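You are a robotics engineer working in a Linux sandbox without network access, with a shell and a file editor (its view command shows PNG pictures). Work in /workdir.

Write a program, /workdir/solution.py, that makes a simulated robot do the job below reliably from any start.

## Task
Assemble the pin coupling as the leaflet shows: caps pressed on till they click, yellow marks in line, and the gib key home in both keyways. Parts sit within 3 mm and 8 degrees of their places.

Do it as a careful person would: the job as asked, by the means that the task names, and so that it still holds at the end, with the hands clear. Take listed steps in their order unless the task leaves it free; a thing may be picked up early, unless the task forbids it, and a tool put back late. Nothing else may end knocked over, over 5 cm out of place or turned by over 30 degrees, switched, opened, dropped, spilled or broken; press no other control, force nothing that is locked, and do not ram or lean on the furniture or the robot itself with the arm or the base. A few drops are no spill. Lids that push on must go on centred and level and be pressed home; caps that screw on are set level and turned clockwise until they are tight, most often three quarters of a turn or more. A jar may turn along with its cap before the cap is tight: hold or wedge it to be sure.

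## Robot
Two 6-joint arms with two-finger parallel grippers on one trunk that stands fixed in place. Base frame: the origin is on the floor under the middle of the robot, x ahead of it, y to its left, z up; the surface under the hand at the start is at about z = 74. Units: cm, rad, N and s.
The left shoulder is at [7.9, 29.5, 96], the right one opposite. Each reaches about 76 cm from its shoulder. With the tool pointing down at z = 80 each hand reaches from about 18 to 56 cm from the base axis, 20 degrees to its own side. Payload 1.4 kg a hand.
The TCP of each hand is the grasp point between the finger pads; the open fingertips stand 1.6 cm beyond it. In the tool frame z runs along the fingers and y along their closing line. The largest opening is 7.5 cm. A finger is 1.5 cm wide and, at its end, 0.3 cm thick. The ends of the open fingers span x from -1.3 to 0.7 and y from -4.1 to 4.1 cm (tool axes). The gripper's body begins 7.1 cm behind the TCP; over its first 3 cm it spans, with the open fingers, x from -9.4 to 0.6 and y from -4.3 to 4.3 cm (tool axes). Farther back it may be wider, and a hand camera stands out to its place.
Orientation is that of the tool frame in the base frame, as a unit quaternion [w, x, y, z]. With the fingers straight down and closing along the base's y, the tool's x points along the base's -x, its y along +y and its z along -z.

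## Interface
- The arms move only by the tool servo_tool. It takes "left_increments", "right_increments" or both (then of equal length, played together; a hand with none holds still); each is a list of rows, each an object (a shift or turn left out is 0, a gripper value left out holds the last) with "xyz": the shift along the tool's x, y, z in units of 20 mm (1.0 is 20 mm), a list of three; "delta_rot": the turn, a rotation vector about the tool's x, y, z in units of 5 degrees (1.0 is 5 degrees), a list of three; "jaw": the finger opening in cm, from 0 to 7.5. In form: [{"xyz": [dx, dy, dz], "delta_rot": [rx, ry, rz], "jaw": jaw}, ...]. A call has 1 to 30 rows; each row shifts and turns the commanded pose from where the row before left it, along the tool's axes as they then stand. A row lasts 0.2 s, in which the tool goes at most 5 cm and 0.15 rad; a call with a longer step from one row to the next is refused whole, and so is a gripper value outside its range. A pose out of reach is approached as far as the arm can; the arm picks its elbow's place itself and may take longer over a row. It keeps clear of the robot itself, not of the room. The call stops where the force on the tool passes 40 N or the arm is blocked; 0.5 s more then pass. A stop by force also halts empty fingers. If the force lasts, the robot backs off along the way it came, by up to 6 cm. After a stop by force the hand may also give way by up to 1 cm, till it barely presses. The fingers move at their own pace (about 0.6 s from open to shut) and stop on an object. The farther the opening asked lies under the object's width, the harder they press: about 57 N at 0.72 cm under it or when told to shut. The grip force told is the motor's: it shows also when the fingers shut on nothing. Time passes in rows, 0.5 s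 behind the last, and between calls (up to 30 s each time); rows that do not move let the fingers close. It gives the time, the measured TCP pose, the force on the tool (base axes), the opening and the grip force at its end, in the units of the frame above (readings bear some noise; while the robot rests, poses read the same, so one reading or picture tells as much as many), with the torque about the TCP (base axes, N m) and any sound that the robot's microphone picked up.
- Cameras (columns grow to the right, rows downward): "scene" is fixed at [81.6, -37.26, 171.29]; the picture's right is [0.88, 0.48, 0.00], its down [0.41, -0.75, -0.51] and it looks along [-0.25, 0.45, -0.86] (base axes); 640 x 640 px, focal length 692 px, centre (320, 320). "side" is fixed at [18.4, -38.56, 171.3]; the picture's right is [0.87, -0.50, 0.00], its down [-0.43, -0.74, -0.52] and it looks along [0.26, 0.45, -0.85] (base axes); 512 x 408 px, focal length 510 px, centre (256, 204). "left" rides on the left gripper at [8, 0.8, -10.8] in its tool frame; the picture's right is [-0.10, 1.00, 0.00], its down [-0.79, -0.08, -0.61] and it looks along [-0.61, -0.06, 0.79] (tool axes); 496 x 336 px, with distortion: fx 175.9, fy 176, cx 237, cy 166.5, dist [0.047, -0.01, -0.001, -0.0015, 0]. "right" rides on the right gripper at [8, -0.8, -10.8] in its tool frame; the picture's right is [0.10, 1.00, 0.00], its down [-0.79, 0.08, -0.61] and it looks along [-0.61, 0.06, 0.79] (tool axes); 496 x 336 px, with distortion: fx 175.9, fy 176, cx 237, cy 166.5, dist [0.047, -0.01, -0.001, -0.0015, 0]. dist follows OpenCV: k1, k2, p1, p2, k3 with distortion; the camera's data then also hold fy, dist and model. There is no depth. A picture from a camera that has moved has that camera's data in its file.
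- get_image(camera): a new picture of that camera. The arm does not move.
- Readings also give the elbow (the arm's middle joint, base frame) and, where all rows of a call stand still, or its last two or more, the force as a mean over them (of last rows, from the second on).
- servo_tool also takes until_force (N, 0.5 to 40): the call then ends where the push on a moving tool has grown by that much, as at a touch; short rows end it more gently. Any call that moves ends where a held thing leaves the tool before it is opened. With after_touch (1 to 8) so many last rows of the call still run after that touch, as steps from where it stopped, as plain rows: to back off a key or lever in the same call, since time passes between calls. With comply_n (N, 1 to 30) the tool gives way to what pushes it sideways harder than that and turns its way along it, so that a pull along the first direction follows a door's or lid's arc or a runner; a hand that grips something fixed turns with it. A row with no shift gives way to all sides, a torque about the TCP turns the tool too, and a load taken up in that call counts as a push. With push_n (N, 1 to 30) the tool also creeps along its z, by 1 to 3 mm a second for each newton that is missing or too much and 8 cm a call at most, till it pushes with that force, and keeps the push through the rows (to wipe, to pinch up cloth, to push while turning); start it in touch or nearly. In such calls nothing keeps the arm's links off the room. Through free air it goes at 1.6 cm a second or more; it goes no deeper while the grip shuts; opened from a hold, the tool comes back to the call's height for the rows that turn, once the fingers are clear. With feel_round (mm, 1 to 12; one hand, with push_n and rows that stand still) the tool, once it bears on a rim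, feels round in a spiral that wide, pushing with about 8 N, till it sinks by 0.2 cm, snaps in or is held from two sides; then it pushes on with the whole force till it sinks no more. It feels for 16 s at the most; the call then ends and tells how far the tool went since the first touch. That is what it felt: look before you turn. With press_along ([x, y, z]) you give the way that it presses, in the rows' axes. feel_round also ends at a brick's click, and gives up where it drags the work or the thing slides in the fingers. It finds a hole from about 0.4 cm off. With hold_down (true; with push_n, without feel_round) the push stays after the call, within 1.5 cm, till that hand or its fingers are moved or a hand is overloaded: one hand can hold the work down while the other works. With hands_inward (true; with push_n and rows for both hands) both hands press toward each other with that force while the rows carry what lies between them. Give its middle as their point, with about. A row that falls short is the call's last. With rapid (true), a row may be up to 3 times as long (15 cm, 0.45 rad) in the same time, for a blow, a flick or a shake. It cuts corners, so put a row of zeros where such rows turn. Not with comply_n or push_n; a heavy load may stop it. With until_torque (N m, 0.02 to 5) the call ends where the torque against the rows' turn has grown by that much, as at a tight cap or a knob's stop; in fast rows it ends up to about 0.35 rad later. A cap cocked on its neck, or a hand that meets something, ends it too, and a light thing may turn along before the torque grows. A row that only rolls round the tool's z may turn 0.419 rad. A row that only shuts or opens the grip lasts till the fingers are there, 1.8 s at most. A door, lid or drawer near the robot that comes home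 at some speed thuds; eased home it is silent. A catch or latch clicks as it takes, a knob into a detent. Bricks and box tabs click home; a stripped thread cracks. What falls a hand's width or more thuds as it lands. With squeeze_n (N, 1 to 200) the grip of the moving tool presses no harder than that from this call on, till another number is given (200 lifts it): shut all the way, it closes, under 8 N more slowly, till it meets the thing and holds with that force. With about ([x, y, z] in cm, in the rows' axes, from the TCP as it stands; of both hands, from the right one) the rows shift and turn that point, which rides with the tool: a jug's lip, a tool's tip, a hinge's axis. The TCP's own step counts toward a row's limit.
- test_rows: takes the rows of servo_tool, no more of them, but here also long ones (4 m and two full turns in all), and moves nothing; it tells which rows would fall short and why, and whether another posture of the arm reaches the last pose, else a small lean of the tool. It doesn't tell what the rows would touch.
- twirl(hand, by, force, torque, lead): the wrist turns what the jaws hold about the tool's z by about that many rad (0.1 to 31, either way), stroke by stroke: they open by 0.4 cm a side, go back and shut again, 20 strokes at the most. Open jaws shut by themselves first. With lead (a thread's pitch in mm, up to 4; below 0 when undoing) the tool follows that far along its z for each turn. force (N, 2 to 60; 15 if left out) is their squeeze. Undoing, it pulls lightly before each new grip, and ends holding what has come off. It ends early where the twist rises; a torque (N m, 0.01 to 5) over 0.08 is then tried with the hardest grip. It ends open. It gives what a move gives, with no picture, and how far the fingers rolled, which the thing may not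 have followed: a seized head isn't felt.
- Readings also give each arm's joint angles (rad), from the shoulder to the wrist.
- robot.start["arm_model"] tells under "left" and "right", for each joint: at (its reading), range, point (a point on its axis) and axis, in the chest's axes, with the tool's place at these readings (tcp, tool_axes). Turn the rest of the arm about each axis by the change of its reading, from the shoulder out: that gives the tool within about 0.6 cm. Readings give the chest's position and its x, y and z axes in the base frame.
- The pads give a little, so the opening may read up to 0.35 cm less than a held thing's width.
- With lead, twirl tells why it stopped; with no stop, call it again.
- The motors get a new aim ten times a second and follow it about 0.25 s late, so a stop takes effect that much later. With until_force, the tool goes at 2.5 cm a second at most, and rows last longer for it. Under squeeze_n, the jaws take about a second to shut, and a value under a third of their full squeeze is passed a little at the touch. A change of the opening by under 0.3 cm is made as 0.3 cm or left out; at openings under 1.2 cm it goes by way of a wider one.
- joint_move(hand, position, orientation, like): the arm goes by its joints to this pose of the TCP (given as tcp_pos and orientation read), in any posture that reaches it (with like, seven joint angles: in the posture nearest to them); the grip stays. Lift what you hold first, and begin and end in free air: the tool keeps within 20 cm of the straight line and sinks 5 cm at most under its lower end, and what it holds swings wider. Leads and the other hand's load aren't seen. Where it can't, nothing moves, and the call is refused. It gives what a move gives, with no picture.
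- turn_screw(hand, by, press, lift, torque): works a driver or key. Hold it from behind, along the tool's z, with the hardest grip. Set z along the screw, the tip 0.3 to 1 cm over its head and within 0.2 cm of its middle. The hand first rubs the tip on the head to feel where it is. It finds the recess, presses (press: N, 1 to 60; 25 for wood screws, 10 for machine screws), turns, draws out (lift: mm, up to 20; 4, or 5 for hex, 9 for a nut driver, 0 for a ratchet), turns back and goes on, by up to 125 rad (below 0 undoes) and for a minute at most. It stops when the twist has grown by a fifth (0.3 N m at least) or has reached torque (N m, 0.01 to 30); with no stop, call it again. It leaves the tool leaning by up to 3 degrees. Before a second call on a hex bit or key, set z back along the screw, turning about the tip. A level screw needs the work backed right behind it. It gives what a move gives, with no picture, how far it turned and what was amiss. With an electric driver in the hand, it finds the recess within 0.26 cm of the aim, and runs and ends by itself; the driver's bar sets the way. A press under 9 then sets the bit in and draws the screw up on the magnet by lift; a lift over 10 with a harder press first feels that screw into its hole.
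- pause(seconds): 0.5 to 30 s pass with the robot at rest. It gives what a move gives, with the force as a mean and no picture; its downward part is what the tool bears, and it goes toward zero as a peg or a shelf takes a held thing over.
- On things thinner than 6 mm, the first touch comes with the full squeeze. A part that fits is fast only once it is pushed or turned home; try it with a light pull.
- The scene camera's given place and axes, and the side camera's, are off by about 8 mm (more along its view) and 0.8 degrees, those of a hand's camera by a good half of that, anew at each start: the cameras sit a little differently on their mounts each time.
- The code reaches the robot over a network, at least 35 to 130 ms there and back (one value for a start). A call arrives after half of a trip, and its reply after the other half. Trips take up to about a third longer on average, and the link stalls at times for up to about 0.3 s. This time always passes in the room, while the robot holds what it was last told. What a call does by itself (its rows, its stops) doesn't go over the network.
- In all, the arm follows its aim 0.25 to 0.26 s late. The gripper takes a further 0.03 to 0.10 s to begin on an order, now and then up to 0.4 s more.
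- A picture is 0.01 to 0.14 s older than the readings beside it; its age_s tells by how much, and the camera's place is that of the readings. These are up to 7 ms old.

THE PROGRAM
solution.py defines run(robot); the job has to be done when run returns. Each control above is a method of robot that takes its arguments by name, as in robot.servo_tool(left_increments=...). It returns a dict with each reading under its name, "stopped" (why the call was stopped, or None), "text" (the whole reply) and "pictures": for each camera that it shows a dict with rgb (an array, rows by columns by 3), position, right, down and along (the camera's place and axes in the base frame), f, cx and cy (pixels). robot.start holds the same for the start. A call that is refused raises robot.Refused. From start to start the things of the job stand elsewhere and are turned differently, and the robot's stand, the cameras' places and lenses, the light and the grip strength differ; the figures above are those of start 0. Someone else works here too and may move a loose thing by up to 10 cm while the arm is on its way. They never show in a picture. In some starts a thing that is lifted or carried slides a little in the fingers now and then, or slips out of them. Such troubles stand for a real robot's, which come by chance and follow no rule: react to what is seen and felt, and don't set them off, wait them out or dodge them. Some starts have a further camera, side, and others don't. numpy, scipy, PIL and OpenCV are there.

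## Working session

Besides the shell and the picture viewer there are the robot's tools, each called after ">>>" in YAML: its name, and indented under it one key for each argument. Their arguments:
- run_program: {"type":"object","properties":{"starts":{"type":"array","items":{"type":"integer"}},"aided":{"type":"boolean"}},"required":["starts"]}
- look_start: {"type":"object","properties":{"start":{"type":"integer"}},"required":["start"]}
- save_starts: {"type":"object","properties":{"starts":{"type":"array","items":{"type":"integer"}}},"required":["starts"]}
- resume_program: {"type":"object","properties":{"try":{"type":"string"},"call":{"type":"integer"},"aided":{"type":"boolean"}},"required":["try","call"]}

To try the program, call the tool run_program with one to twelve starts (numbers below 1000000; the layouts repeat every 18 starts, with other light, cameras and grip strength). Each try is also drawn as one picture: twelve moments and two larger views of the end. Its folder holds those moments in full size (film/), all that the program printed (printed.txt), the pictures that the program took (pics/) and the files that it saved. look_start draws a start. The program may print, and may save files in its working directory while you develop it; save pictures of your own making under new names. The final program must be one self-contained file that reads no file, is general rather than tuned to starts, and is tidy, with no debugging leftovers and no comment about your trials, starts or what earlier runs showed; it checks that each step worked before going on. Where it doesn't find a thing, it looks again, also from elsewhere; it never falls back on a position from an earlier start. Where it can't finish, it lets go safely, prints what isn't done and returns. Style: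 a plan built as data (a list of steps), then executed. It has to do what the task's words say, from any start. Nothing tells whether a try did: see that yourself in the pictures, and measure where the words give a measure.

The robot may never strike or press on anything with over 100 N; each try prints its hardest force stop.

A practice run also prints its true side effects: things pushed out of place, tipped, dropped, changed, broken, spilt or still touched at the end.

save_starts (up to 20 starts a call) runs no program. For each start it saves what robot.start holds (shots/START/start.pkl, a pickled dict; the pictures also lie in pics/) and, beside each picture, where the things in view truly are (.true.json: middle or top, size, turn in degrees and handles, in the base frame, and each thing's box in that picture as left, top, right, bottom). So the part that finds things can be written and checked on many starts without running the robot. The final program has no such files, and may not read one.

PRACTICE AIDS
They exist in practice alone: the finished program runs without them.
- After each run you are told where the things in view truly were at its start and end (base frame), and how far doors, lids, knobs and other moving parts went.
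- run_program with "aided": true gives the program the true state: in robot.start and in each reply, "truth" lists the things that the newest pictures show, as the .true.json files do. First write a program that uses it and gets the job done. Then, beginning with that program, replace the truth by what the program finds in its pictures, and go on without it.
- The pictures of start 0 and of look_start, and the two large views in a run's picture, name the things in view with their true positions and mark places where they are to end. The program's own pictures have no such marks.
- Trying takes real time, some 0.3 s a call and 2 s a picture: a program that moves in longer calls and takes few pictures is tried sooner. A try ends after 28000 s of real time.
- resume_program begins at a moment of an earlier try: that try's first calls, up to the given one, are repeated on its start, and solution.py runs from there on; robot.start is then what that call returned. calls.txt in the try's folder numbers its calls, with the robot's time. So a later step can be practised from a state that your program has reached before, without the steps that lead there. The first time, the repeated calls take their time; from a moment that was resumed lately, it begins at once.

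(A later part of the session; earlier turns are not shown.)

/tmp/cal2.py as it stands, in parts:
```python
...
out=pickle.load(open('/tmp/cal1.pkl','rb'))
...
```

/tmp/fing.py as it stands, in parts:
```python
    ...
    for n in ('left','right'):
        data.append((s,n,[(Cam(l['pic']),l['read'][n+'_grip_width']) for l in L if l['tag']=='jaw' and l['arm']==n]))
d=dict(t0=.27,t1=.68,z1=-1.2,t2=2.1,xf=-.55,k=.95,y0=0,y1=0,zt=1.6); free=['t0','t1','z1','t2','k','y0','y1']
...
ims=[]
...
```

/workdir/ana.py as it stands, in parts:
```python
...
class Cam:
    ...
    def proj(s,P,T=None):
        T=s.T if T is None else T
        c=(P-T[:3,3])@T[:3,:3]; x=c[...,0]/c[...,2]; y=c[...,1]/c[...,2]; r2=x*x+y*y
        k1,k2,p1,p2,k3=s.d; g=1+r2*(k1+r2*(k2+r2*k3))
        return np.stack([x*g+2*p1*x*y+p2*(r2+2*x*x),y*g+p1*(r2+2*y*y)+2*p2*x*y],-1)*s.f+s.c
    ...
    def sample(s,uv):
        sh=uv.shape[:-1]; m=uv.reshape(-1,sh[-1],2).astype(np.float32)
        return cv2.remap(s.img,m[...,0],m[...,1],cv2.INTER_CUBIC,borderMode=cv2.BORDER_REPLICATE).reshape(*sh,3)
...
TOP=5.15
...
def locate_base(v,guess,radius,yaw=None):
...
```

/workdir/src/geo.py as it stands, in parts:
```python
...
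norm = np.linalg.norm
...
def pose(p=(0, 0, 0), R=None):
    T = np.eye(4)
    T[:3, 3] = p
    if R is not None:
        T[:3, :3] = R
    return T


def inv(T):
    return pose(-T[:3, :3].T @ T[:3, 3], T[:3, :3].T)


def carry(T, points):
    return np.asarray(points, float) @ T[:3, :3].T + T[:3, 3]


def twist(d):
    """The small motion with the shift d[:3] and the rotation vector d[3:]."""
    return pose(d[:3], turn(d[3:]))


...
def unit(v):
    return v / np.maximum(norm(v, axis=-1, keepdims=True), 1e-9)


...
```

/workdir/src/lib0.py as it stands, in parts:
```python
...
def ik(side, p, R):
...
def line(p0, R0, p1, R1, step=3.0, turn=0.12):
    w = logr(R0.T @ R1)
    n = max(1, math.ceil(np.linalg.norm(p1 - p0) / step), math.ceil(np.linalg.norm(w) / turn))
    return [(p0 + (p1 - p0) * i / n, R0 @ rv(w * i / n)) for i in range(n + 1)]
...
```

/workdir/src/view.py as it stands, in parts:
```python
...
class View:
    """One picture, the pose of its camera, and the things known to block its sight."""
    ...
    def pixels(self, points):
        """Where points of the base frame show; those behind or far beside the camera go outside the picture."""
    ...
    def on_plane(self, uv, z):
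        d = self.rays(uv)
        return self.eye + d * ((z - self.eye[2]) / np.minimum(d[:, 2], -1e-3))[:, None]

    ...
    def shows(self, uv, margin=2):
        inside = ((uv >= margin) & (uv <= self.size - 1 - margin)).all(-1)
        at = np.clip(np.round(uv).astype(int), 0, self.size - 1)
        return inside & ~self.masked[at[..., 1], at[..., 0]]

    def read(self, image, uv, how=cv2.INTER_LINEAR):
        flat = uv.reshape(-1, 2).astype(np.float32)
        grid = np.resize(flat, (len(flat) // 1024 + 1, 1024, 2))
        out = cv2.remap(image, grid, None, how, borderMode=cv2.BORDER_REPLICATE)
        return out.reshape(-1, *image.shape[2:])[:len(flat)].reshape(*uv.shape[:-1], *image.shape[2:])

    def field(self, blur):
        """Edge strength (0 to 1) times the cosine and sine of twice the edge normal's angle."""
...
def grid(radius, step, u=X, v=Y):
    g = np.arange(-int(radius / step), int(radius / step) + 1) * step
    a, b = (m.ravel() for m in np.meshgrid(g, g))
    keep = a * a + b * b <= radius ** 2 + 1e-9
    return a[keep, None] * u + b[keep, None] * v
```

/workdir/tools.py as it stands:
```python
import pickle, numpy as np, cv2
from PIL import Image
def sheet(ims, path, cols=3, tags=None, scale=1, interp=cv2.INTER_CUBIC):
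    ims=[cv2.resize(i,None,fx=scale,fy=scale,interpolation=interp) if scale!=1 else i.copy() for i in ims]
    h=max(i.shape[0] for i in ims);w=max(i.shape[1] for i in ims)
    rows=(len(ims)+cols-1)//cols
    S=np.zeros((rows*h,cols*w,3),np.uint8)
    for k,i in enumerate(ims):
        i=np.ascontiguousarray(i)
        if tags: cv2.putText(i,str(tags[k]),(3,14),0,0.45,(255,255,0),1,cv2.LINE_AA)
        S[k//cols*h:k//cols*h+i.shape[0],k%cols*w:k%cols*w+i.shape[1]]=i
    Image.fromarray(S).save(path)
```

View /workdir/v/a.png

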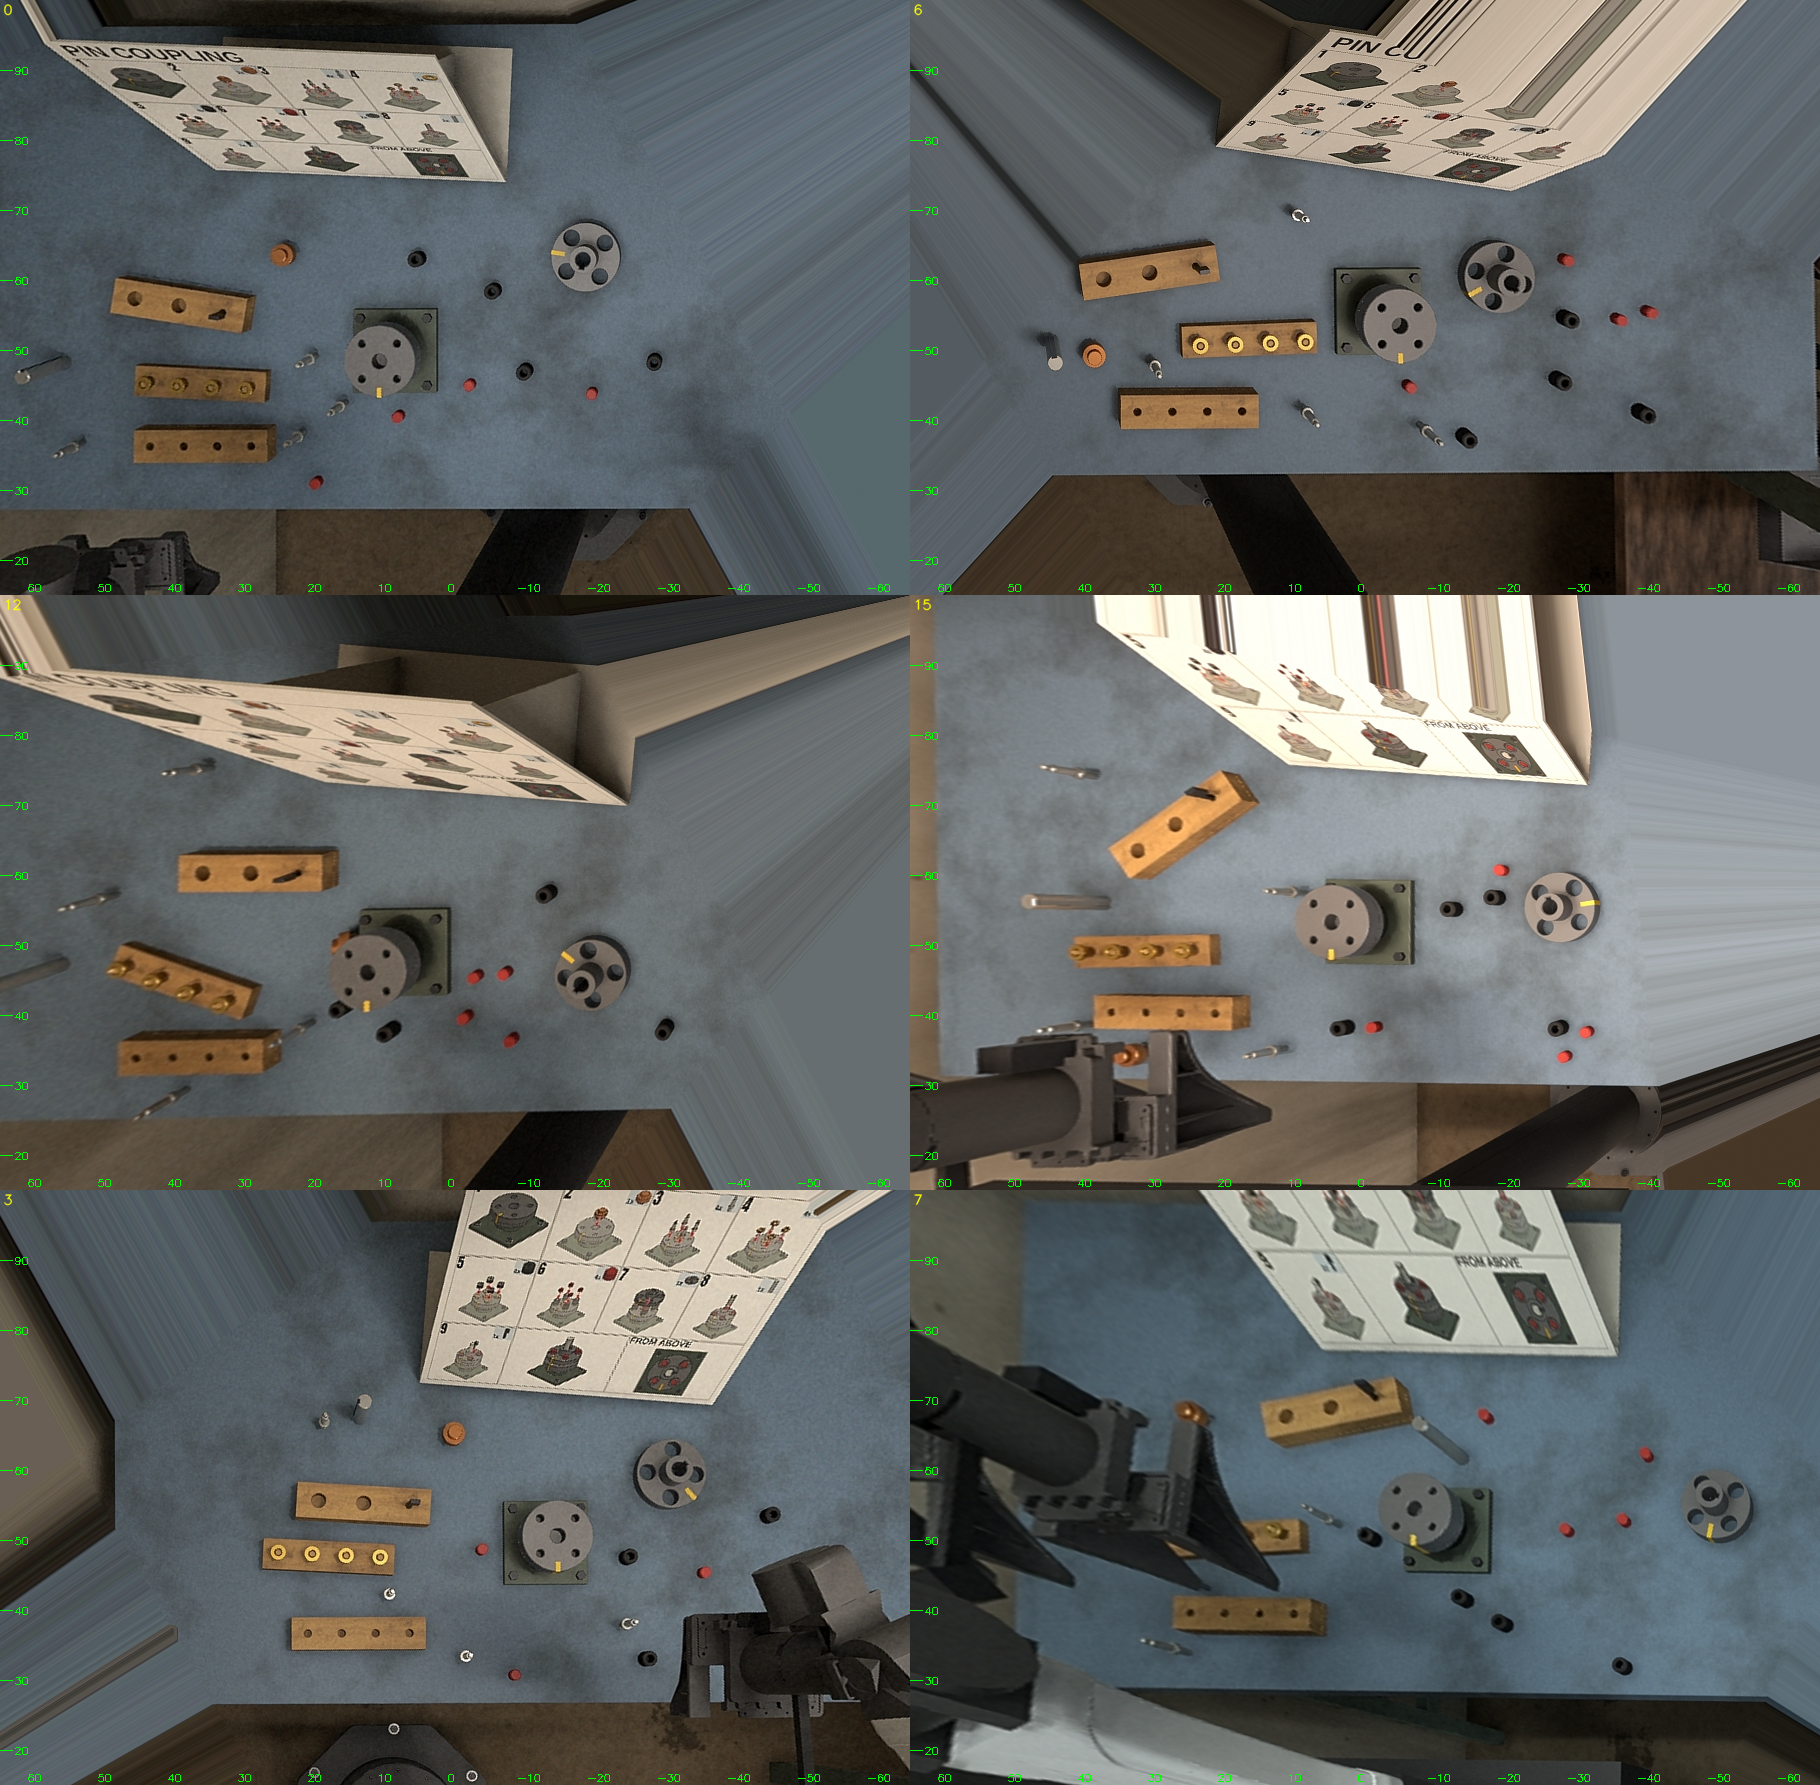

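```bash
cd /workdir && cat src/e3.py | sed -n 1,40p; cat > /tmp/s.py <<'E'
exec(open('/tmp/cal2.py').read().split("if __name__")[0])
np.set_printoptions(precision=2,suppress=True,linewidth=220)
for s in (0,16):
  L=pickle.load(open(f'runs/005_start{s}/log.pkl','rb')); F=[l for l in L if l['tag']=='fric']
  O=[o for o in out[s] if o['tag']=='fric']
  o0=None
  for o,l in zip(O,F):
    if o0 is None or o['arm']!=o0['arm']: o0=o; B=o['told']@o['rel']; M=inv(o['tool'])@o['told']; q0=ik(o['arm'],o['tool'][:3,3],o['tool'][:3,:3]); print(s,o['arm'],np.degrees(q0))
    T=B@inv(o['rel'])@inv(M); R=o['told']@inv(M); n=o['arm']
    qt=ik(n,T[:3,3],T[:3,:3]); qr=ik(n,R[:3,3],R[:3,:3]); qc=ik(n,*l['cmd'])
    print('cmd',np.degrees(qc-q0),'read-cmd',np.degrees(qr-qc),'true-read',np.degrees(qt-qr),'mm',10*(T[:3,3]-R[:3,3]))
E
python3 /tmp/s.py
```

```text
BASES={(32.35):(50,8.3),24.59:(56,-0.7),33.48:(51.3,-0.3),35.47:(45.6,4.8)}
def run(robot):
    t0=time.time()
    B=np.array(BASES[robot.start["left_tcp_pos"][0]])
    rng=np.random.default_rng(1)
    arms={n:Arm(robot,n) for n in SIDE}
    for n,A in arms.items(): A.goj([28,45*SIDE[n],97],att(0,0))
    for n,A in arms.items():
        k=0
        while k<20:
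            tilt=rng.uniform(-5,40); dh=rng.uniform(-100,100) if k%2 else rng.uniform(-20,20)
            R=att(heading(n,B)+dh,tilt)
            rr=14 if k%3==0 else 3
            p=np.r_[B+rng.uniform(-rr,rr,2)-[rr*.5,0],rng.uniform(84,90)]
            if not ok(ik(n,p,R),0.05) or not ok(ik(n,p+[0,0,2],R)): continue
            cam=p+R@[8,0,-10.8]; v=R.T@(np.r_[B,78]-cam); al=v@[-.61,0,.79]; dn=v@[-.79,0,-.61]
            if not(-0.65<dn/al<0.15 and abs(v[1]/al)<0.9): continue
            if A.cp[2]<88: A.go(A.cp+[0,0,2])
            A.goj(p+[0,0,2],R); A.go(p); A.shot("cal"); k+=1
        A.go(A.cp+[0,0,2])
        R=att(heading(n,B),30); p=np.r_[B,84.0]
        A.goj(p+[0,0,3],R); A.go(p); A.shot("fric")
        d=R@[-1,0,0]; d[2]=0; d/=np.linalg.norm(d); lat=np.cross([0,0,1],d)
        for nm,ax in (("rad",d),("lat",lat),("z",np.array([0,0,1.]))):
            print(nm)
            for s in (1,1,1,1,-1,-1,-1,-1,-1,-1,1,1):
                A.go(A.cp+ax*0.1*s)
                if n=="left" and s!=0: A.shot("fric")
        A.go(A.cp+[0,0,4])
        A.goj([35,35*SIDE[n],86],att(0,-5))
        for j in (7.5,5,3,1.5,0):
            A.go(A.cp,jaw=j); A.shot("jaw")
        A.go(A.cp,jaw=7.5)
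        A.goj([28,45*SIDE[n],97],att(0,0))
    dump(); print("real",time.time()-t0)
0 left [-26.17  36.34  90.93  22.55  -0.25   0.01]
cmd [-0.08  0.34 -0.09 -0.07  0.25 -0.01] read-cmd [ 0.08 -0.34  0.09  0.07 -0.25  0.01] true-read [ 0.  0.  0. -0. -0.  0.] mm [ 0.  0. -0.]
cmd [-0.08  0.54 -0.43  0.07  0.25 -0.01] read-cmd [ 0.14 -0.26  0.37 -0.15 -0.28 -0.02] true-read [-0.07  0.06 -0.08  0.11  0.06  0.09] mm [-0.3  -0.41 -0.18]
cmd [-0.08  0.75 -0.78  0.21  0.25 -0.01] read-cmd [ 0.11 -0.17  0.07 -0.24 -0.27  0.01] true-read [-0.05  0.06 -0.04  0.06  0.04  0.01] mm [-0.22 -0.24 -0.31]
cmd [-0.08  0.95 -1.12  0.35  0.25 -0.01] read-cmd [ 0.11 -0.38  0.42 -0.38 -0.27  0.01] true-read [-0.05  0.06 -0.05  0.04  0.04 -0.  ] mm [-0.19 -0.29 -0.34]
cmd [-0.08  1.16 -1.47  0.49  0.25 -0.01] read-cmd [ 0.08 -0.27  0.36 -0.53 -0.27  0.01] true-read [-0.06  0.11 -0.18  0.16  0.12  0.06] mm [ 0.03 -0.29 -0.17]
cmd [-0.08  0.95 -1.12  0.35  0.25 -0.01] read-cmd [ 0.13 -0.06  0.15 -0.36 -0.25 -0.02] true-read [-0.09  0.06 -0.06  0.06  0.05  0.06] mm [-0.29 -0.58 -0.22]
cmd [-0.08  0.75 -0.78  0.21  0.25 -0.01] read-cmd [ 0.04  0.04  0.2  -0.26 -0.26  0.04] true-read [-0.03  0.19 -0.21  0.19  0.1   0.07] mm [ 0.02 -0.04 -0.72]
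cmd [-0.08  0.54 -0.43  0.07  0.25 -0.01] read-cmd [ 0.06  0.15  0.18 -0.14 -0.26  0.04] true-read [-0.03  0.09 -0.03  0.06  0.08  0.04] mm [-0.27  0.05 -0.66]
cmd [-0.08  0.34 -0.09 -0.07  0.25 -0.01] read-cmd [ 0.09  0.21  0.11 -0.07 -0.25  0.05] true-read [-0.05  0.12 -0.04  0.03  0.03 -0.02] mm [-0.24 -0.22 -0.76]
cmd [-0.08  0.14  0.25 -0.21  0.25 -0.01] read-cmd [ 0.1   0.34 -0.08  0.02 -0.27  0.04] true-read [-0.07  0.05 -0.    0.09  0.07  0.03] mm [-0.58 -0.14 -0.53]
cmd [-0.08 -0.07  0.6  -0.35  0.25 -0.01] read-cmd [ 0.11  0.09  0.19 -0.01 -0.25  0.05] true-read [-0.1   0.09 -0.04  0.07  0.13  0.07] mm [-0.44 -0.37 -0.63]
cmd [-0.08  0.14  0.25 -0.21  0.25 -0.01] read-cmd [ 0.08 -0.04  0.37 -0.14 -0.24  0.06] true-read [-0.06  0.03 -0.02  0.06  0.09  0.04] mm [-0.28 -0.2  -0.18]
cmd [-0.08  0.34 -0.09 -0.07  0.25 -0.01] read-cmd [ 0.06 -0.23  0.34 -0.19 -0.25  0.07] true-read [-0.02  0.08 -0.04  0.04  0.03  0.03] mm [-0.11 -0.08 -0.44]
cmd [ 0.05  0.34 -0.09 -0.07  0.19 -0.12] read-cmd [ 0.06 -0.16  0.25 -0.28 -0.2   0.16] true-read [-0.16  0.   -0.03  0.11  0.06  0.05] mm [-0.78 -0.98 -0.  ]
cmd [ 0.18  0.34 -0.09 -0.07  0.12 -0.23] read-cmd [ 0.06 -0.24  0.35 -0.27 -0.14  0.24] true-read [-0.27  0.09 -0.13  0.1   0.06  0.05] mm [-0.79 -1.99 -0.2 ]
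cmd [ 0.3   0.34 -0.09 -0.07  0.06 -0.34] read-cmd [-0.07 -0.24  0.35 -0.26 -0.07  0.35] true-read [-0.28  0.07 -0.08  0.04  0.11  0.09] mm [-0.82 -1.97 -0.24]
cmd [ 0.43  0.34 -0.09 -0.07 -0.01 -0.45] read-cmd [-0.02 -0.18  0.28 -0.23 -0.04  0.42] true-read [-0.32  0.05 -0.06  0.07  0.17  0.1 ] mm [-1.05 -2.08 -0.17]
cmd [ 0.3   0.34 -0.09 -0.07  0.06 -0.34] read-cmd [ 0.11 -0.17  0.27 -0.22 -0.1   0.31] true-read [-0.32  0.06 -0.09  0.11  0.18  0.14] mm [-1.07 -2.04 -0.17]
cmd [ 0.18  0.34 -0.09 -0.07  0.12 -0.23] read-cmd [ 0.1  -0.2   0.43 -0.25 -0.13  0.23] true-read [-0.15  0.12 -0.19  0.19  0.09  0.09] mm [-0.44 -1.03 -0.27]
cmd [ 0.05  0.34 -0.09 -0.07  0.19 -0.12] read-cmd [ 0.12 -0.15  0.37 -0.27 -0.2   0.13] true-read [-0.07  0.06 -0.12  0.18  0.15  0.1 ] mm [-0.21 -0.17 -0.04]
cmd [-0.08  0.34 -0.09 -0.07  0.25 -0.01] read-cmd [ 0.15 -0.17  0.34 -0.25 -0.24  0.01] true-read [-0.    0.09 -0.15  0.22  0.1   0.1 ] mm [-0.11  0.23 -0.24]
cmd [-0.21  0.34 -0.09 -0.07  0.32  0.1 ] read-cmd [ 0.16 -0.18  0.28 -0.25 -0.28 -0.06] true-read [ 0.04  0.06 -0.04  0.07 -0.02 -0.01] mm [-0.04  0.3  -0.34]
cmd [-0.34  0.34 -0.09 -0.07  0.38  0.21] read-cmd [ 0.15 -0.15  0.28 -0.25 -0.31 -0.07] true-read [ 0.01  0.05 -0.03  0.04  0.08  0.03] mm [ 0.02  0.29 -0.29]
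cmd [-0.21  0.34 -0.09 -0.07  0.32  0.1 ] read-cmd [ 0.06 -0.18  0.28 -0.23 -0.26  0.03] true-read [-0.02  0.08 -0.04  0.05  0.05 -0.01] mm [-0.11  0.03 -0.51]
cmd [-0.08  0.34 -0.09 -0.07  0.25 -0.01] read-cmd [ 0.12 -0.09  0.25 -0.28 -0.21  0.11] true-read [-0.21  0.03 -0.02  0.08  0.08  0.07] mm [-0.96 -1.33 -0.28]
cmd [-0.08  0.25 -0.19  0.12  0.25 -0.01] read-cmd [ 0.13 -0.    0.27 -0.43 -0.21  0.11] true-read [-0.23  0.03  0.04  0.04  0.11  0.07] mm [-1.18 -1.34 -0.51]
cmd [-0.08  0.16 -0.28  0.3   0.25 -0.01] read-cmd [ 0.13  0.08  0.38 -0.64 -0.21  0.11] true-read [-0.22  0.02  0.05  0.02  0.09  0.06] mm [-1.13 -1.34 -0.49]
cmd [-0.08  0.07 -0.38  0.49  0.25 -0.01] read-cmd [ 0.12  0.05  0.49 -0.67 -0.2   0.12] true-read [-0.19  0.15 -0.06  0.06  0.03  0.04] mm [-0.87 -1.29 -1.  ]
cmd [-0.08 -0.02 -0.48  0.68  0.25 -0.01] read-cmd [ 0.07  0.04  0.51 -0.71 -0.18  0.13] true-read [-0.14  0.12 -0.06  0.1   0.01  0.01] mm [-0.8  -0.9  -0.84]
cmd [-0.08  0.07 -0.38  0.49  0.25 -0.01] read-cmd [ 0.09  0.    0.3  -0.53 -0.19  0.13] true-read [-0.18  0.06  0.01  0.03  0.05  0.01] mm [-0.87 -1.14 -0.55]
cmd [-0.08  0.16 -0.28  0.3   0.25 -0.01] read-cmd [ 0.09 -0.06  0.2  -0.35 -0.18  0.13] true-read [-0.18  0.06 -0.08  0.14  0.05  0.06] mm [-0.81 -1.19 -0.23]
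cmd [-0.08  0.25 -0.19  0.12  0.25 -0.01] read-cmd [ 0.1  -0.14  0.08 -0.11 -0.2   0.12] true-read [-0.19  0.04 -0.01  0.03  0.07  0.05] mm [-0.76 -1.29 -0.3 ]
cmd [-0.08  0.34 -0.09 -0.07  0.25 -0.01] read-cmd [ 0.13 -0.11  0.01 -0.02 -0.2   0.11] true-read [-0.2  -0.01  0.01  0.01  0.02  0.01] mm [-0.81 -1.45 -0.01]
cmd [-0.08  0.43  0.01 -0.26  0.25 -0.01] read-cmd [ 0.02 -0.21  0.13 -0.03 -0.17  0.14] true-read [-0.13  0.05 -0.08  0.13  0.11  0.08] mm [-0.51 -0.67 -0.18]
cmd [-0.08  0.52  0.1  -0.44  0.25 -0.01] read-cmd [ 0.05 -0.28  0.18 -0.01 -0.18  0.12] true-read [-0.17  0.07 -0.1   0.11  0.13  0.07] mm [-0.47 -1.   -0.15]
cmd [-0.08  0.43  0.01 -0.26  0.25 -0.01] read-cmd [ 0.07 -0.18  0.26 -0.19 -0.18  0.12] true-read [-0.17  0.05 -0.06  0.08  0.09  0.05] mm [-0.63 -1.05 -0.2 ]
cmd [-0.08  0.34 -0.09 -0.07  0.25 -0.01] read-cmd [ 0.09 -0.11  0.35 -0.38 -0.18  0.12] true-read [-0.21  0.05 -0.02  0.04  0.14  0.08] mm [-0.79 -1.21 -0.41]
0 right [41.06 59.78 48.7  41.49 -0.19 -0.31]
cmd [-0.02  0.74 -0.97  0.25  0.19  0.31] read-cmd [ 0.02 -0.74  0.97 -0.25 -0.19 -0.31] true-read [-0.  0. -0.  0.  0.  0.] mm [0. 0. 0.]
16 left [-32.3   32.36  97.11  20.63   0.17   0.29]
cmd [-0.17  0.09  0.73 -0.93 -0.17 -0.29] read-cmd [ 0.17 -0.09 -0.73  0.93  0.17  0.29] true-read [-0.  0. -0.  0. -0. -0.] mm [ 0. -0.  0.]
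cmd [-0.17  0.28  0.41 -0.8  -0.17 -0.29] read-cmd [ 0.15  0.01 -0.52  0.84  0.15  0.29] true-read [ 0.02 -0.02  0.1  -0.12  0.04 -0.02] mm [ 0.1   0.32 -0.25]
cmd [-0.17  0.48  0.09 -0.68 -0.17 -0.29] read-cmd [ 0.16 -0.18 -0.21  0.71  0.14  0.29] true-read [ 0.02 -0.01  0.09 -0.09  0.04 -0.  ] mm [ 0.04  0.29 -0.25]
cmd [-0.17  0.67 -0.23 -0.56 -0.17 -0.29] read-cmd [ 0.14 -0.25 -0.12  0.54  0.17  0.29] true-read [ 0.04 -0.07  0.11  0.01  0.01  0.03] mm [-0.28  0.55 -0.01]
cmd [-0.17  0.87 -0.55 -0.43 -0.17 -0.29] read-cmd [ 0.17 -0.18 -0.2   0.48  0.15  0.27] true-read [-0.01  0.    0.1  -0.13  0.02 -0.03] mm [-0.07  0.11 -0.4 ]
cmd [-0.17  0.67 -0.23 -0.56 -0.17 -0.29] read-cmd [ 0.19 -0.01 -0.12  0.39  0.13  0.26] true-read [-0.04  0.01  0.1  -0.07  0.1  -0.02] mm [-0.28  0.2  -0.5 ]
cmd [-0.17  0.48  0.09 -0.68 -0.17 -0.29] read-cmd [ 0.19  0.18 -0.29  0.44  0.14  0.26] true-read [-0.03  0.04  0.05 -0.01  0.09  0.01] mm [-0.27  0.16 -0.55]
cmd [-0.17  0.28  0.41 -0.8  -0.17 -0.29] read-cmd [ 0.13  0.2  -0.19  0.49  0.16  0.27] true-read [ 0.06  0.08  0.03 -0.01  0.   -0.02] mm [ 0.02  0.61 -0.76]
cmd [-0.17  0.09  0.73 -0.93 -0.17 -0.29] read-cmd [0.13 0.07 0.02 0.37 0.16 0.27] true-read [ 0.04  0.07  0.06 -0.03  0.05 -0.02] mm [-0.08  0.63 -0.83]
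cmd [-0.17 -0.11  1.05 -1.05 -0.17 -0.29] read-cmd [ 0.15  0.06 -0.01  0.44  0.16  0.24] true-read [ 0.01  0.1  -0.04  0.07  0.08  0.01] mm [-0.08  0.4  -0.66]
cmd [-0.17 -0.3   1.36 -1.17 -0.17 -0.29] read-cmd [0.14 0.17 0.01 0.33 0.15 0.26] true-read [ 0.02 -0.    0.12 -0.05  0.09  0.03] mm [-0.23  0.65 -0.58]
cmd [-0.17 -0.11  1.05 -1.05 -0.17 -0.29] read-cmd [0.18 0.01 0.14 0.21 0.17 0.24] true-read [-0.04  0.03  0.04  0.05  0.09  0.01] mm [-0.43  0.22 -0.49]
cmd [-0.17  0.09  0.73 -0.93 -0.17 -0.29] read-cmd [ 0.16 -0.15  0.09  0.08  0.16  0.24] true-read [ 0.    0.    0.1  -0.08  0.02 -0.02] mm [-0.18  0.22 -0.42]
cmd [-0.04  0.09  0.73 -0.93 -0.24 -0.41] read-cmd [ 0.26 -0.11  0.01  0.06  0.16  0.15] true-read [-0.27 -0.03  0.05 -0.01  0.14  0.03] mm [-1.11 -1.43  0.02]
cmd [ 0.1   0.09  0.73 -0.93 -0.31 -0.53] read-cmd [ 0.21 -0.09  0.01  0.06  0.2   0.21] true-read [-0.25 -0.06  0.05  0.02  0.1   0.01] mm [-1.13 -1.39  0.17]
cmd [ 0.23  0.09  0.73 -0.92 -0.37 -0.65] read-cmd [ 0.12 -0.15  0.08  0.04  0.22  0.29] true-read [-0.2  -0.02  0.05 -0.06  0.03 -0.08] mm [-0.82 -1.26 -0.04]
cmd [ 0.37  0.09  0.72 -0.92 -0.44 -0.76] read-cmd [ 0.11 -0.02 -0.05  0.08  0.23  0.29] true-read [-0.26  0.02 -0.05  0.11  0.26  0.06] mm [-0.91 -1.13 -0.03]
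cmd [ 0.23  0.09  0.73 -0.92 -0.37 -0.65] read-cmd [ 0.14 -0.09  0.03  0.03  0.18  0.19] true-read [-0.08  0.02 -0.01 -0.01  0.05 -0.09] mm [-0.17 -0.39 -0.08]
cmd [ 0.1   0.09  0.73 -0.93 -0.31 -0.53] read-cmd [ 0.14 -0.06 -0.02  0.03  0.11  0.08] true-read [ 0.03  0.01  0.01  0.02  0.1  -0.06] mm [ 0.15  0.58 -0.17]
cmd [-0.04  0.09  0.73 -0.93 -0.24 -0.41] read-cmd [ 0.21 -0.05 -0.04  0.04  0.05 -0.03] true-read [ 0.04  0.01 -0.    0.05  0.16 -0.02] mm [ 0.22  0.78 -0.18]
cmd [-0.17  0.09  0.73 -0.93 -0.17 -0.29] read-cmd [ 0.27 -0.11 -0.01  0.08 -0.   -0.13] true-read [ 0.09  0.06  0.01 -0.03  0.01 -0.14] mm [ 0.42  0.79 -0.46]
cmd [-0.31  0.09  0.73 -0.93 -0.1  -0.18] read-cmd [ 0.29 -0.1   0.02  0.   -0.07 -0.25] true-read [ 0.04  0.06 -0.06  0.1   0.12 -0.03] mm [ 0.22  0.66 -0.31]
cmd [-0.44  0.09  0.73 -0.93 -0.04 -0.06] read-cmd [ 0.24 -0.07 -0.17  0.11 -0.13 -0.34] true-read [ 0.1   0.02  0.14 -0.16 -0.09 -0.07] mm [ 0.14  0.61 -0.65]
cmd [-0.31  0.09  0.73 -0.93 -0.1  -0.18] read-cmd [ 0.17 -0.06 -0.25  0.12 -0.07 -0.23] true-read [ 0.01  0.02  0.09 -0.11 -0.04 -0.09] mm [-0.11  0.14 -0.53]
cmd [-0.17  0.09  0.73 -0.93 -0.17 -0.29] read-cmd [ 0.09 -0.11 -0.16  0.07  0.   -0.1 ] true-read [-0.05  0.09  0.03 -0.07 -0.04 -0.08] mm [-0.34 -0.36 -0.78]
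cmd [-0.17 -0.01  0.64 -0.73 -0.17 -0.29] read-cmd [ 0.18 -0.01 -0.01 -0.12 -0.03 -0.11] true-read [-0.14  0.03  0.14 -0.16  0.02 -0.05] mm [-0.76 -0.8  -0.72]
cmd [-0.17 -0.11  0.54 -0.54 -0.17 -0.29] read-cmd [ 0.14  0.02 -0.15  0.02 -0.01 -0.1 ] true-read [-0.09  0.09  0.01 -0.07 -0.08 -0.1 ] mm [-0.45 -0.73 -0.68]
cmd [-0.17 -0.2   0.44 -0.35 -0.17 -0.29] read-cmd [ 0.09  0.1  -0.07 -0.17  0.01 -0.09] true-read [-0.04  0.11 -0.   -0.05 -0.09 -0.13] mm [-0.29 -0.4  -0.78]
cmd [-0.17 -0.3   0.34 -0.15 -0.17 -0.29] read-cmd [ 0.11  0.18 -0.07 -0.15 -0.01 -0.12] true-read [-0.07  0.09  0.06 -0.08 -0.05 -0.07] mm [-0.53 -0.43 -0.91]
cmd [-0.17 -0.2   0.44 -0.35 -0.17 -0.29] read-cmd [ 0.1   0.09 -0.09  0.01 -0.01 -0.12] true-read [-0.03  0.05  0.08 -0.12 -0.12 -0.09] mm [-0.33 -0.39 -0.62]
cmd [-0.17 -0.11  0.54 -0.54 -0.17 -0.29] read-cmd [ 0.09 -0.   -0.05  0.19 -0.   -0.1 ] true-read [-0.07  0.04  0.06 -0.04  0.01 -0.08] mm [-0.47 -0.25 -0.56]
cmd [-0.17 -0.01  0.64 -0.73 -0.17 -0.29] read-cmd [ 0.14 -0.1   0.11  0.26 -0.02 -0.11] true-read [-0.12  0.07 -0.08  0.13  0.08 -0.  ] mm [-0.57 -0.57 -0.29]
cmd [-0.17  0.09  0.73 -0.93 -0.17 -0.29] read-cmd [ 0.08 -0.08  0.01  0.26 -0.   -0.09] true-read [-0.06  0.05 -0.07  0.12  0.07 -0.02] mm [-0.3  -0.17 -0.2 ]
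cmd [-0.17  0.19  0.83 -1.12 -0.17 -0.29] read-cmd [ 0.07 -0.07  0.    0.33  0.02 -0.1 ] true-read [-0.06  0.02 -0.05  0.1   0.08  0.03] mm [-0.25 -0.2   0.01]
cmd [-0.17  0.28  0.92 -1.31 -0.17 -0.29] read-cmd [ 0.09 -0.13 -0.08  0.41  0.03 -0.09] true-read [-0.03  0.    0.    0.   -0.09 -0.11] mm [-0.26 -0.37 -0.03]
cmd [-0.17  0.19  0.83 -1.12 -0.17 -0.29] read-cmd [ 0.05 -0.07  0.04  0.2   0.03 -0.09] true-read [-0.03  0.05 -0.04  0.04  0.   -0.05] mm [-0.11 -0.14 -0.21]
cmd [-0.17  0.09  0.73 -0.93 -0.17 -0.29] read-cmd [ 0.1   0.04 -0.1   0.07 -0.01 -0.1 ] true-read [-0.1   0.04  0.03  0.    0.09 -0.02] mm [-0.48 -0.3  -0.45]
16 right [41.19 44.43 76.78 29.02 -0.19 -0.07]
cmd [ 0.12  0.14  0.43 -0.79  0.19  0.07] read-cmd [-0.12 -0.14 -0.43  0.79 -0.19 -0.07] true-read [-0.  0. -0.  0.  0.  0.] mm [0. 0. 0.]
```

```bash
cd /workdir && df -h /workdir | tail -1 && sed -i "s/xn=0.55/xn=0.25/; s/xf=-.55/xf=-.85/; s/if l\['tag'\]=='jaw' and l\['arm'\]==n\]/if l['tag']=='jaw' and l['arm']==n and l['read'][n+'_grip_width']>1]/" /tmp/fing.py && python3 /tmp/fing.py | tail -10
cat > /tmp/s.py <<'E'
exec(open('/workdir/ana.py').read())
L=pickle.load(open('runs/006_start16/log.pkl','rb')); rel=pickle.load(open('/tmp/rel6.pkl','rb'))
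along=unit(np.array([-0.609,-0.060,0.791])); right=np.cross(Z,along); right=unit(right*np.sign(right[1])); M=pose((8,0.8,-10.8),np.c_[right,np.cross(along,right),along])@twist([-.06,-.32,-.16,0,.004,-.014])
Tl=rel[0]@inv(M); ims=[]
for i in (1,5):
    c=Cam(L[i]['pic']); c.T=rel[i]
    res=28; xs=np.arange(14,-12,-1/res); zs=np.arange(-20,3,1/res)
    P=np.stack(np.broadcast_arrays(xs[None,:],0.8,zs[:,None]),-1)
    im=np.clip(c.sample(c.proj(carry(Tl,P))),0,255); im=(255*(im/255.)**0.55).astype(np.uint8)
    for x in range(-12,15,2): cv2.line(im,((14-x)*res,0),((14-x)*res,2000),(0,255,0) if x else (255,0,0),1)
    for z in range(-20,4,2): cv2.line(im,(0,(z+20)*res),(2000,(z+20)*res),(0,255,0) if z else (255,0,0),1)
    cv2.circle(im,(int((14-M[0,3])*res),int((M[2,3]+20)*res)),5,(255,0,255),-1)
    ims.append(im); print(carry(inv(Tl),c.T[:3,3]))
sheet(ims,'v/a.png',2)
E
python3 /tmp/s.py
```

```text
/dev/vda        252G  1.8G   80G   3% /
{'t0': np.float64(0.288), 't1': np.float64(0.77), 'z1': np.float64(-1.11), 't2': np.float64(2.349), 'xf': -0.85, 'k': np.float64(0.917), 'y0': np.float64(-0.026), 'y1': np.float64(0.131), 'zt': 1.6} 0.1494250538627707
0 left [-0.147 -0.098 -0.405] [ 0.171 -0.274 -0.112] tool [ 0.339 -0.114 -0.261]
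0 right [-0.218 -0.051 -0.041] [0.356 0.009 0.15 ] tool [ 0.044 -0.224 -0.002]
6 left [-0.227  0.106  0.124] [ 0.199  0.08  -0.09 ] tool [-0.137 -0.242  0.033]
6 right [ 0.196 -0.172  0.218] [0.233 0.08  0.516] tool [0.022 0.194 0.278]
13 left [-0.191  0.091  0.369] [-0.076 -0.168 -0.249] tool [-0.277 -0.219  0.237]
13 right [-0.025 -0.008 -0.145] [-0.013  0.34   0.073] tool [ 0.092 -0.034 -0.11 ]
16 left [-0.006 -0.279 -0.217] [-0.035  0.095 -0.749] tool [ 0.352  0.029 -0.001]
16 right [-0.007 -0.02  -0.196] [ 0.438 -0.138  0.305] tool [ 0.135 -0.02  -0.143]
[0.005 0.007 0.025 0.013 0.016 0.005 0.008 0.029 0.045 0.029 0.003 0.002 0.001]
[ -2.06 -23.44  -3.7 ]
[  7.46 -19.84  -6.97]
```

View /workdir/v/a.png

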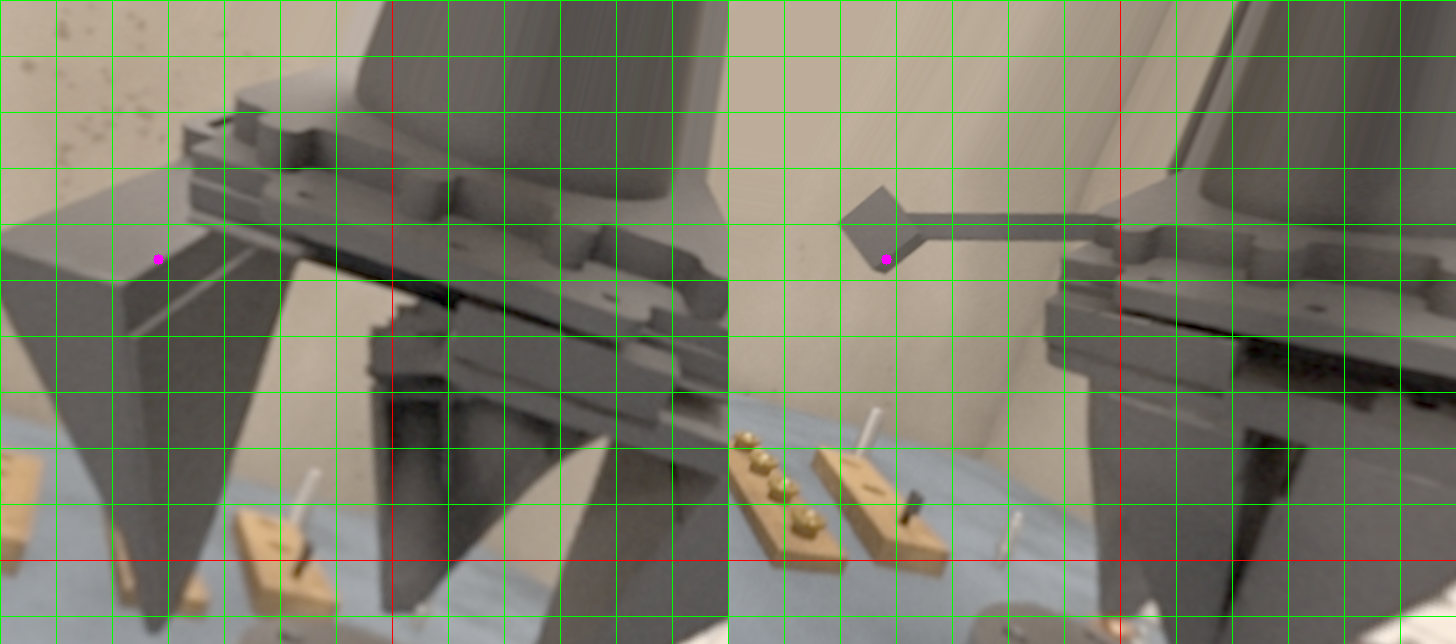

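```bash
cd /workdir && cat > /tmp/col.py <<'E'
exec(open('/workdir/ana.py').read())
import json,collections
np.set_printoptions(precision=2)
def tone(img):
    l=np.log(img+8.); return np.stack([l.mean(-1),l[...,0]-l[...,2],l[...,0]-l[...,1]],-1)
BX={0:[51,8.8],1:[51.9,2.1],2:[46,-6],3:[50,-13],4:[51,-12],5:[42,-5],6:[56,-1.4],7:[51,-12],8:[41,-17],9:[51,3],10:[51,-3],11:[47,-5],12:[50,5],13:[51,-.4],14:[51,-6],15:[52,-1],16:[46,3.9],17:[50,-7]}
S=collections.defaultdict(list)
for s in range(18):
    st=pickle.load(open(f'shots/{s}/start.pkl','rb'))
    for cam in ('scene','side'):
        v=View(st['pictures'][cam]); t=tone(cv2.GaussianBlur(v.img,(0,0),.7))
        P=np.r_[BX[s],74]+grid(1,.05)*[18,40,0]; uv=v.pixels(P); tb=v.read(t,uv[v.shows(uv)]); ref=np.median(tb,0)
        near=tb[abs(tb-ref)[:,1]<.25]; S['ref'].append(ref); S['table_sd'].append(near.std(0)); S['table_p'].append(np.percentile(near[:,1]-ref[1],[2,50,98]))
        for th in json.load(open(f'shots/{s}/pics/000_{cam}.true.json'))['things']:
            b=th['box']; uv=np.array([[(b[0]+b[2])/2-.5,(b[1]+b[3])/2-.5]])
            if 'washer' in th['name'] or 'buffer' in th['name']: uv[0,0]+=.33*(b[2]-b[0])
            S[th['name']].append(v.read(t,uv)[0]-ref)
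        b=locate_base(v,np.r_[BX[s],74],3,math.pi)[0][1]
        for n,p in (('flange',(0,2.3,TOP)),('flange',(0,-2.3,TOP)),('mark',(4.2,0,TOP))): S[n].append(v.read(t,v.pixels(carry(b,[p])))[0]-ref)
        e=carry(inv(b),v.eye); p=(5.3*np.sign(e[0]),3*np.sign(e[1]),.8); S['plate'].append(v.read(t,v.pixels(carry(b,[p])))[0]-ref)
        d=t-ref; allp=d.reshape(-1,3); uvg=np.stack(np.meshgrid(np.arange(v.size[0]),np.arange(v.size[1])),-1)
        W=v.on_plane(uvg.reshape(-1,2),75); m=(abs(W[:,0]-48)<16)&(abs(W[:,1]-BX[s][1])<45)
        r=allp[m&(allp[:,2]>.7)]; 
        if len(r)>20: S['red'].append(np.median(r,0))
        r=allp[m&(allp[:,1]>.8)&(allp[:,2]<.7)]; S['wood'].append(np.median(r,0))
        m=(abs(W[:,0]-80)<4)&(abs(W[:,1]-BX[s][1]+3)<10); r=allp[m]
        if len(r)>20: S['paper'].append(np.median(r,0))
for k,x in S.items(): x=np.array(x); print(f'{k:22s}',len(x),np.percentile(x,10,0),np.median(x,0),np.percentile(x,90,0))
E
python3 /tmp/col.py
```

```text
Traceback (most recent call last):
  File "/tmp/col.py", line 15, in <module>
    b=th['box']; uv=np.array([[(b[0]+b[2])/2-.5,(b[1]+b[3])/2-.5]])
      ~~^^^^^^^
KeyError: 'box'
```

```bash
cd /workdir && sed -i "s/            b=th\['box'\]; uv=/            if 'box' not in th: continue\n            b=th['box']; uv=/" /tmp/col.py && python3 /tmp/col.py
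```

```text
ref                    36 [ 4.58 -0.2  -0.12] [ 4.72 -0.09 -0.06] [ 4.88 -0.02 -0.01]
table_sd               36 [0.17 0.07 0.04] [0.21 0.07 0.04] [0.35 0.11 0.06]
table_p                36 [-0.06 -0.02  0.22] [-0.05 -0.01  0.24] [-0.04 -0.01  0.24]
drive pin              133 [-0.46  0.12  0.05] [-0.26  0.17  0.09] [0.13 0.24 0.12]
brass pin washer       122 [-0.4   0.76  0.19] [-0.2   1.02  0.35] [0.47 1.18 0.39]
rubber buffer          132 [-1.53  0.08  0.05] [-0.96  0.18  0.1 ] [-0.66  0.26  0.15]
centring piece         36 [-0.59  0.71  0.3 ] [-0.11  1.04  0.5 ] [0.4  1.37 0.62]
upper coupling half    35 [-0.91  0.12  0.07] [-0.52  0.2   0.12] [0.08 0.25 0.14]
keywayed shaft         34 [-0.44  0.07  0.03] [-0.26  0.15  0.07] [0.27 0.23 0.12]
gib key                28 [-1.19  0.37  0.2 ] [-0.9   0.55  0.28] [-0.66  0.79  0.36]
flange                 72 [-0.02  0.2   0.12] [0.06 0.24 0.14] [0.18 0.26 0.15]
mark                   36 [0.17 0.7  0.18] [0.36 0.84 0.24] [0.44 1.15 0.27]
plate                  36 [-0.37  0.22  0.04] [-0.24  0.25  0.06] [-0.13  0.27  0.07]
red                    34 [-0.46  0.91  0.8 ] [-0.22  0.99  0.85] [-0.14  1.14  0.98]
wood                   36 [-0.26  0.84  0.34] [-0.1   0.89  0.37] [0.04 0.93 0.39]
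paper                  36 [0.35 0.2  0.09] [0.55 0.29 0.14] [0.61 0.31 0.16]
```

```bash
cd /workdir && cat > /tmp/s.py <<'E'
exec(open('/workdir/ana.py').read())
for s in (0,6,7,15):
    st=pickle.load(open(f'shots/{s}/start.pkl','rb'))
    for cam in st['pictures']:
        v=View(st['pictures'][cam]); P=np.r_[50,0,74]+grid(1,.05)*[18,40,0]; uv=v.pixels(P); tb=v.read(v.img,uv[v.shows(uv)]); print(s,cam,np.median(tb,0),len(tb), np.array(Image.open(f'shots/{s}/pics/000_{cam}.png'))[300,250],st['pictures'][cam]['rgb'][300,250])
E
python3 /tmp/s.py
```

```text
0 scene [ 91.04 101.61 108.85] 1257 [ 90 103 115] [ 90 103 115]
0 right [102.15 113.03 121.07] 1110 [40 38 36] [40 38 36]
0 left [ 78.52  94.33 107.24] 1234 [28 28 27] [28 28 27]
0 side [102.7  114.65 121.64] 1232 [116 130 143] [116 130 143]
6 scene [ 99.49 106.88 109.48] 1257 [102 110 116] [102 110 116]
6 right [107.72 112.04 113.44] 1129 [34 31 26] [34 31 26]
6 left [112.89 118.88 114.35] 970 [35 32 28] [35 32 28]
6 side [ 97.69 105.24 108.24] 1257 [103 111 117] [103 111 117]
7 scene [79.69 92.1  97.38] 1257 [98 78 47] [98 78 47]
7 right [85.88 91.03 95.66] 1257 [32 32 31] [32 32 31]
7 left [81.88 88.99 94.19] 1257 [23 24 22] [23 24 22]
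7 side [ 91.57  98.35 101.64] 1257 [108 123 135] [108 123 135]
15 scene [138.7  139.2  141.03] 1256 [139 147 151] [139 147 151]
15 right [121.53 122.98 125.11] 1257 [69 61 55] [69 61 55]
15 left [121.56 121.43 120.21] 1238 [67 59 53] [67 59 53]
15 side [124.19 121.51 118.56] 1257 [255 247 236] [255 247 236]
```

```bash
cd /workdir && cat > /tmp/s.py <<'E'
exec(open('/workdir/ana.py').read())
from scipy import ndimage
def tone(img):
    l=np.log(img+8.); return np.stack([l.mean(-1),l[...,0]-l[...,2],l[...,0]-l[...,1]],-1)
ims=[]
L=pickle.load(open('runs/005_start6/log.pkl','rb'))
for pic in [pickle.load(open(f'shots/{s}/start.pkl','rb'))['pictures'][c] for s,c in ((0,'scene'),(15,'scene'))]+[L[0]['pic']]:
    v=View(pic); t=tone(cv2.GaussianBlur(v.img,(0,0),.8))
    bg=tone(cv2.medianBlur(pic['rgb'],25).astype(np.float32)); d=t-bg
    P=np.r_[50,0,74]+grid(1,.05)*[18,40,0]; uv=v.pixels(P); ref=np.median(v.read(t,uv[v.shows(uv)]),0)
    c=t-ref
    g=lambda x:cv2.cvtColor(np.clip(x*255,0,255).astype(np.uint8),cv2.COLOR_GRAY2RGB)
    ims+=[pic['rgb'],g((c[...,1]+c[...,2])/.5+.2),g(norm(v.field(0),axis=2))]
sheet(ims,'v/a.png',3)
E
python3 /tmp/s.py
```

```text
(no output)
```

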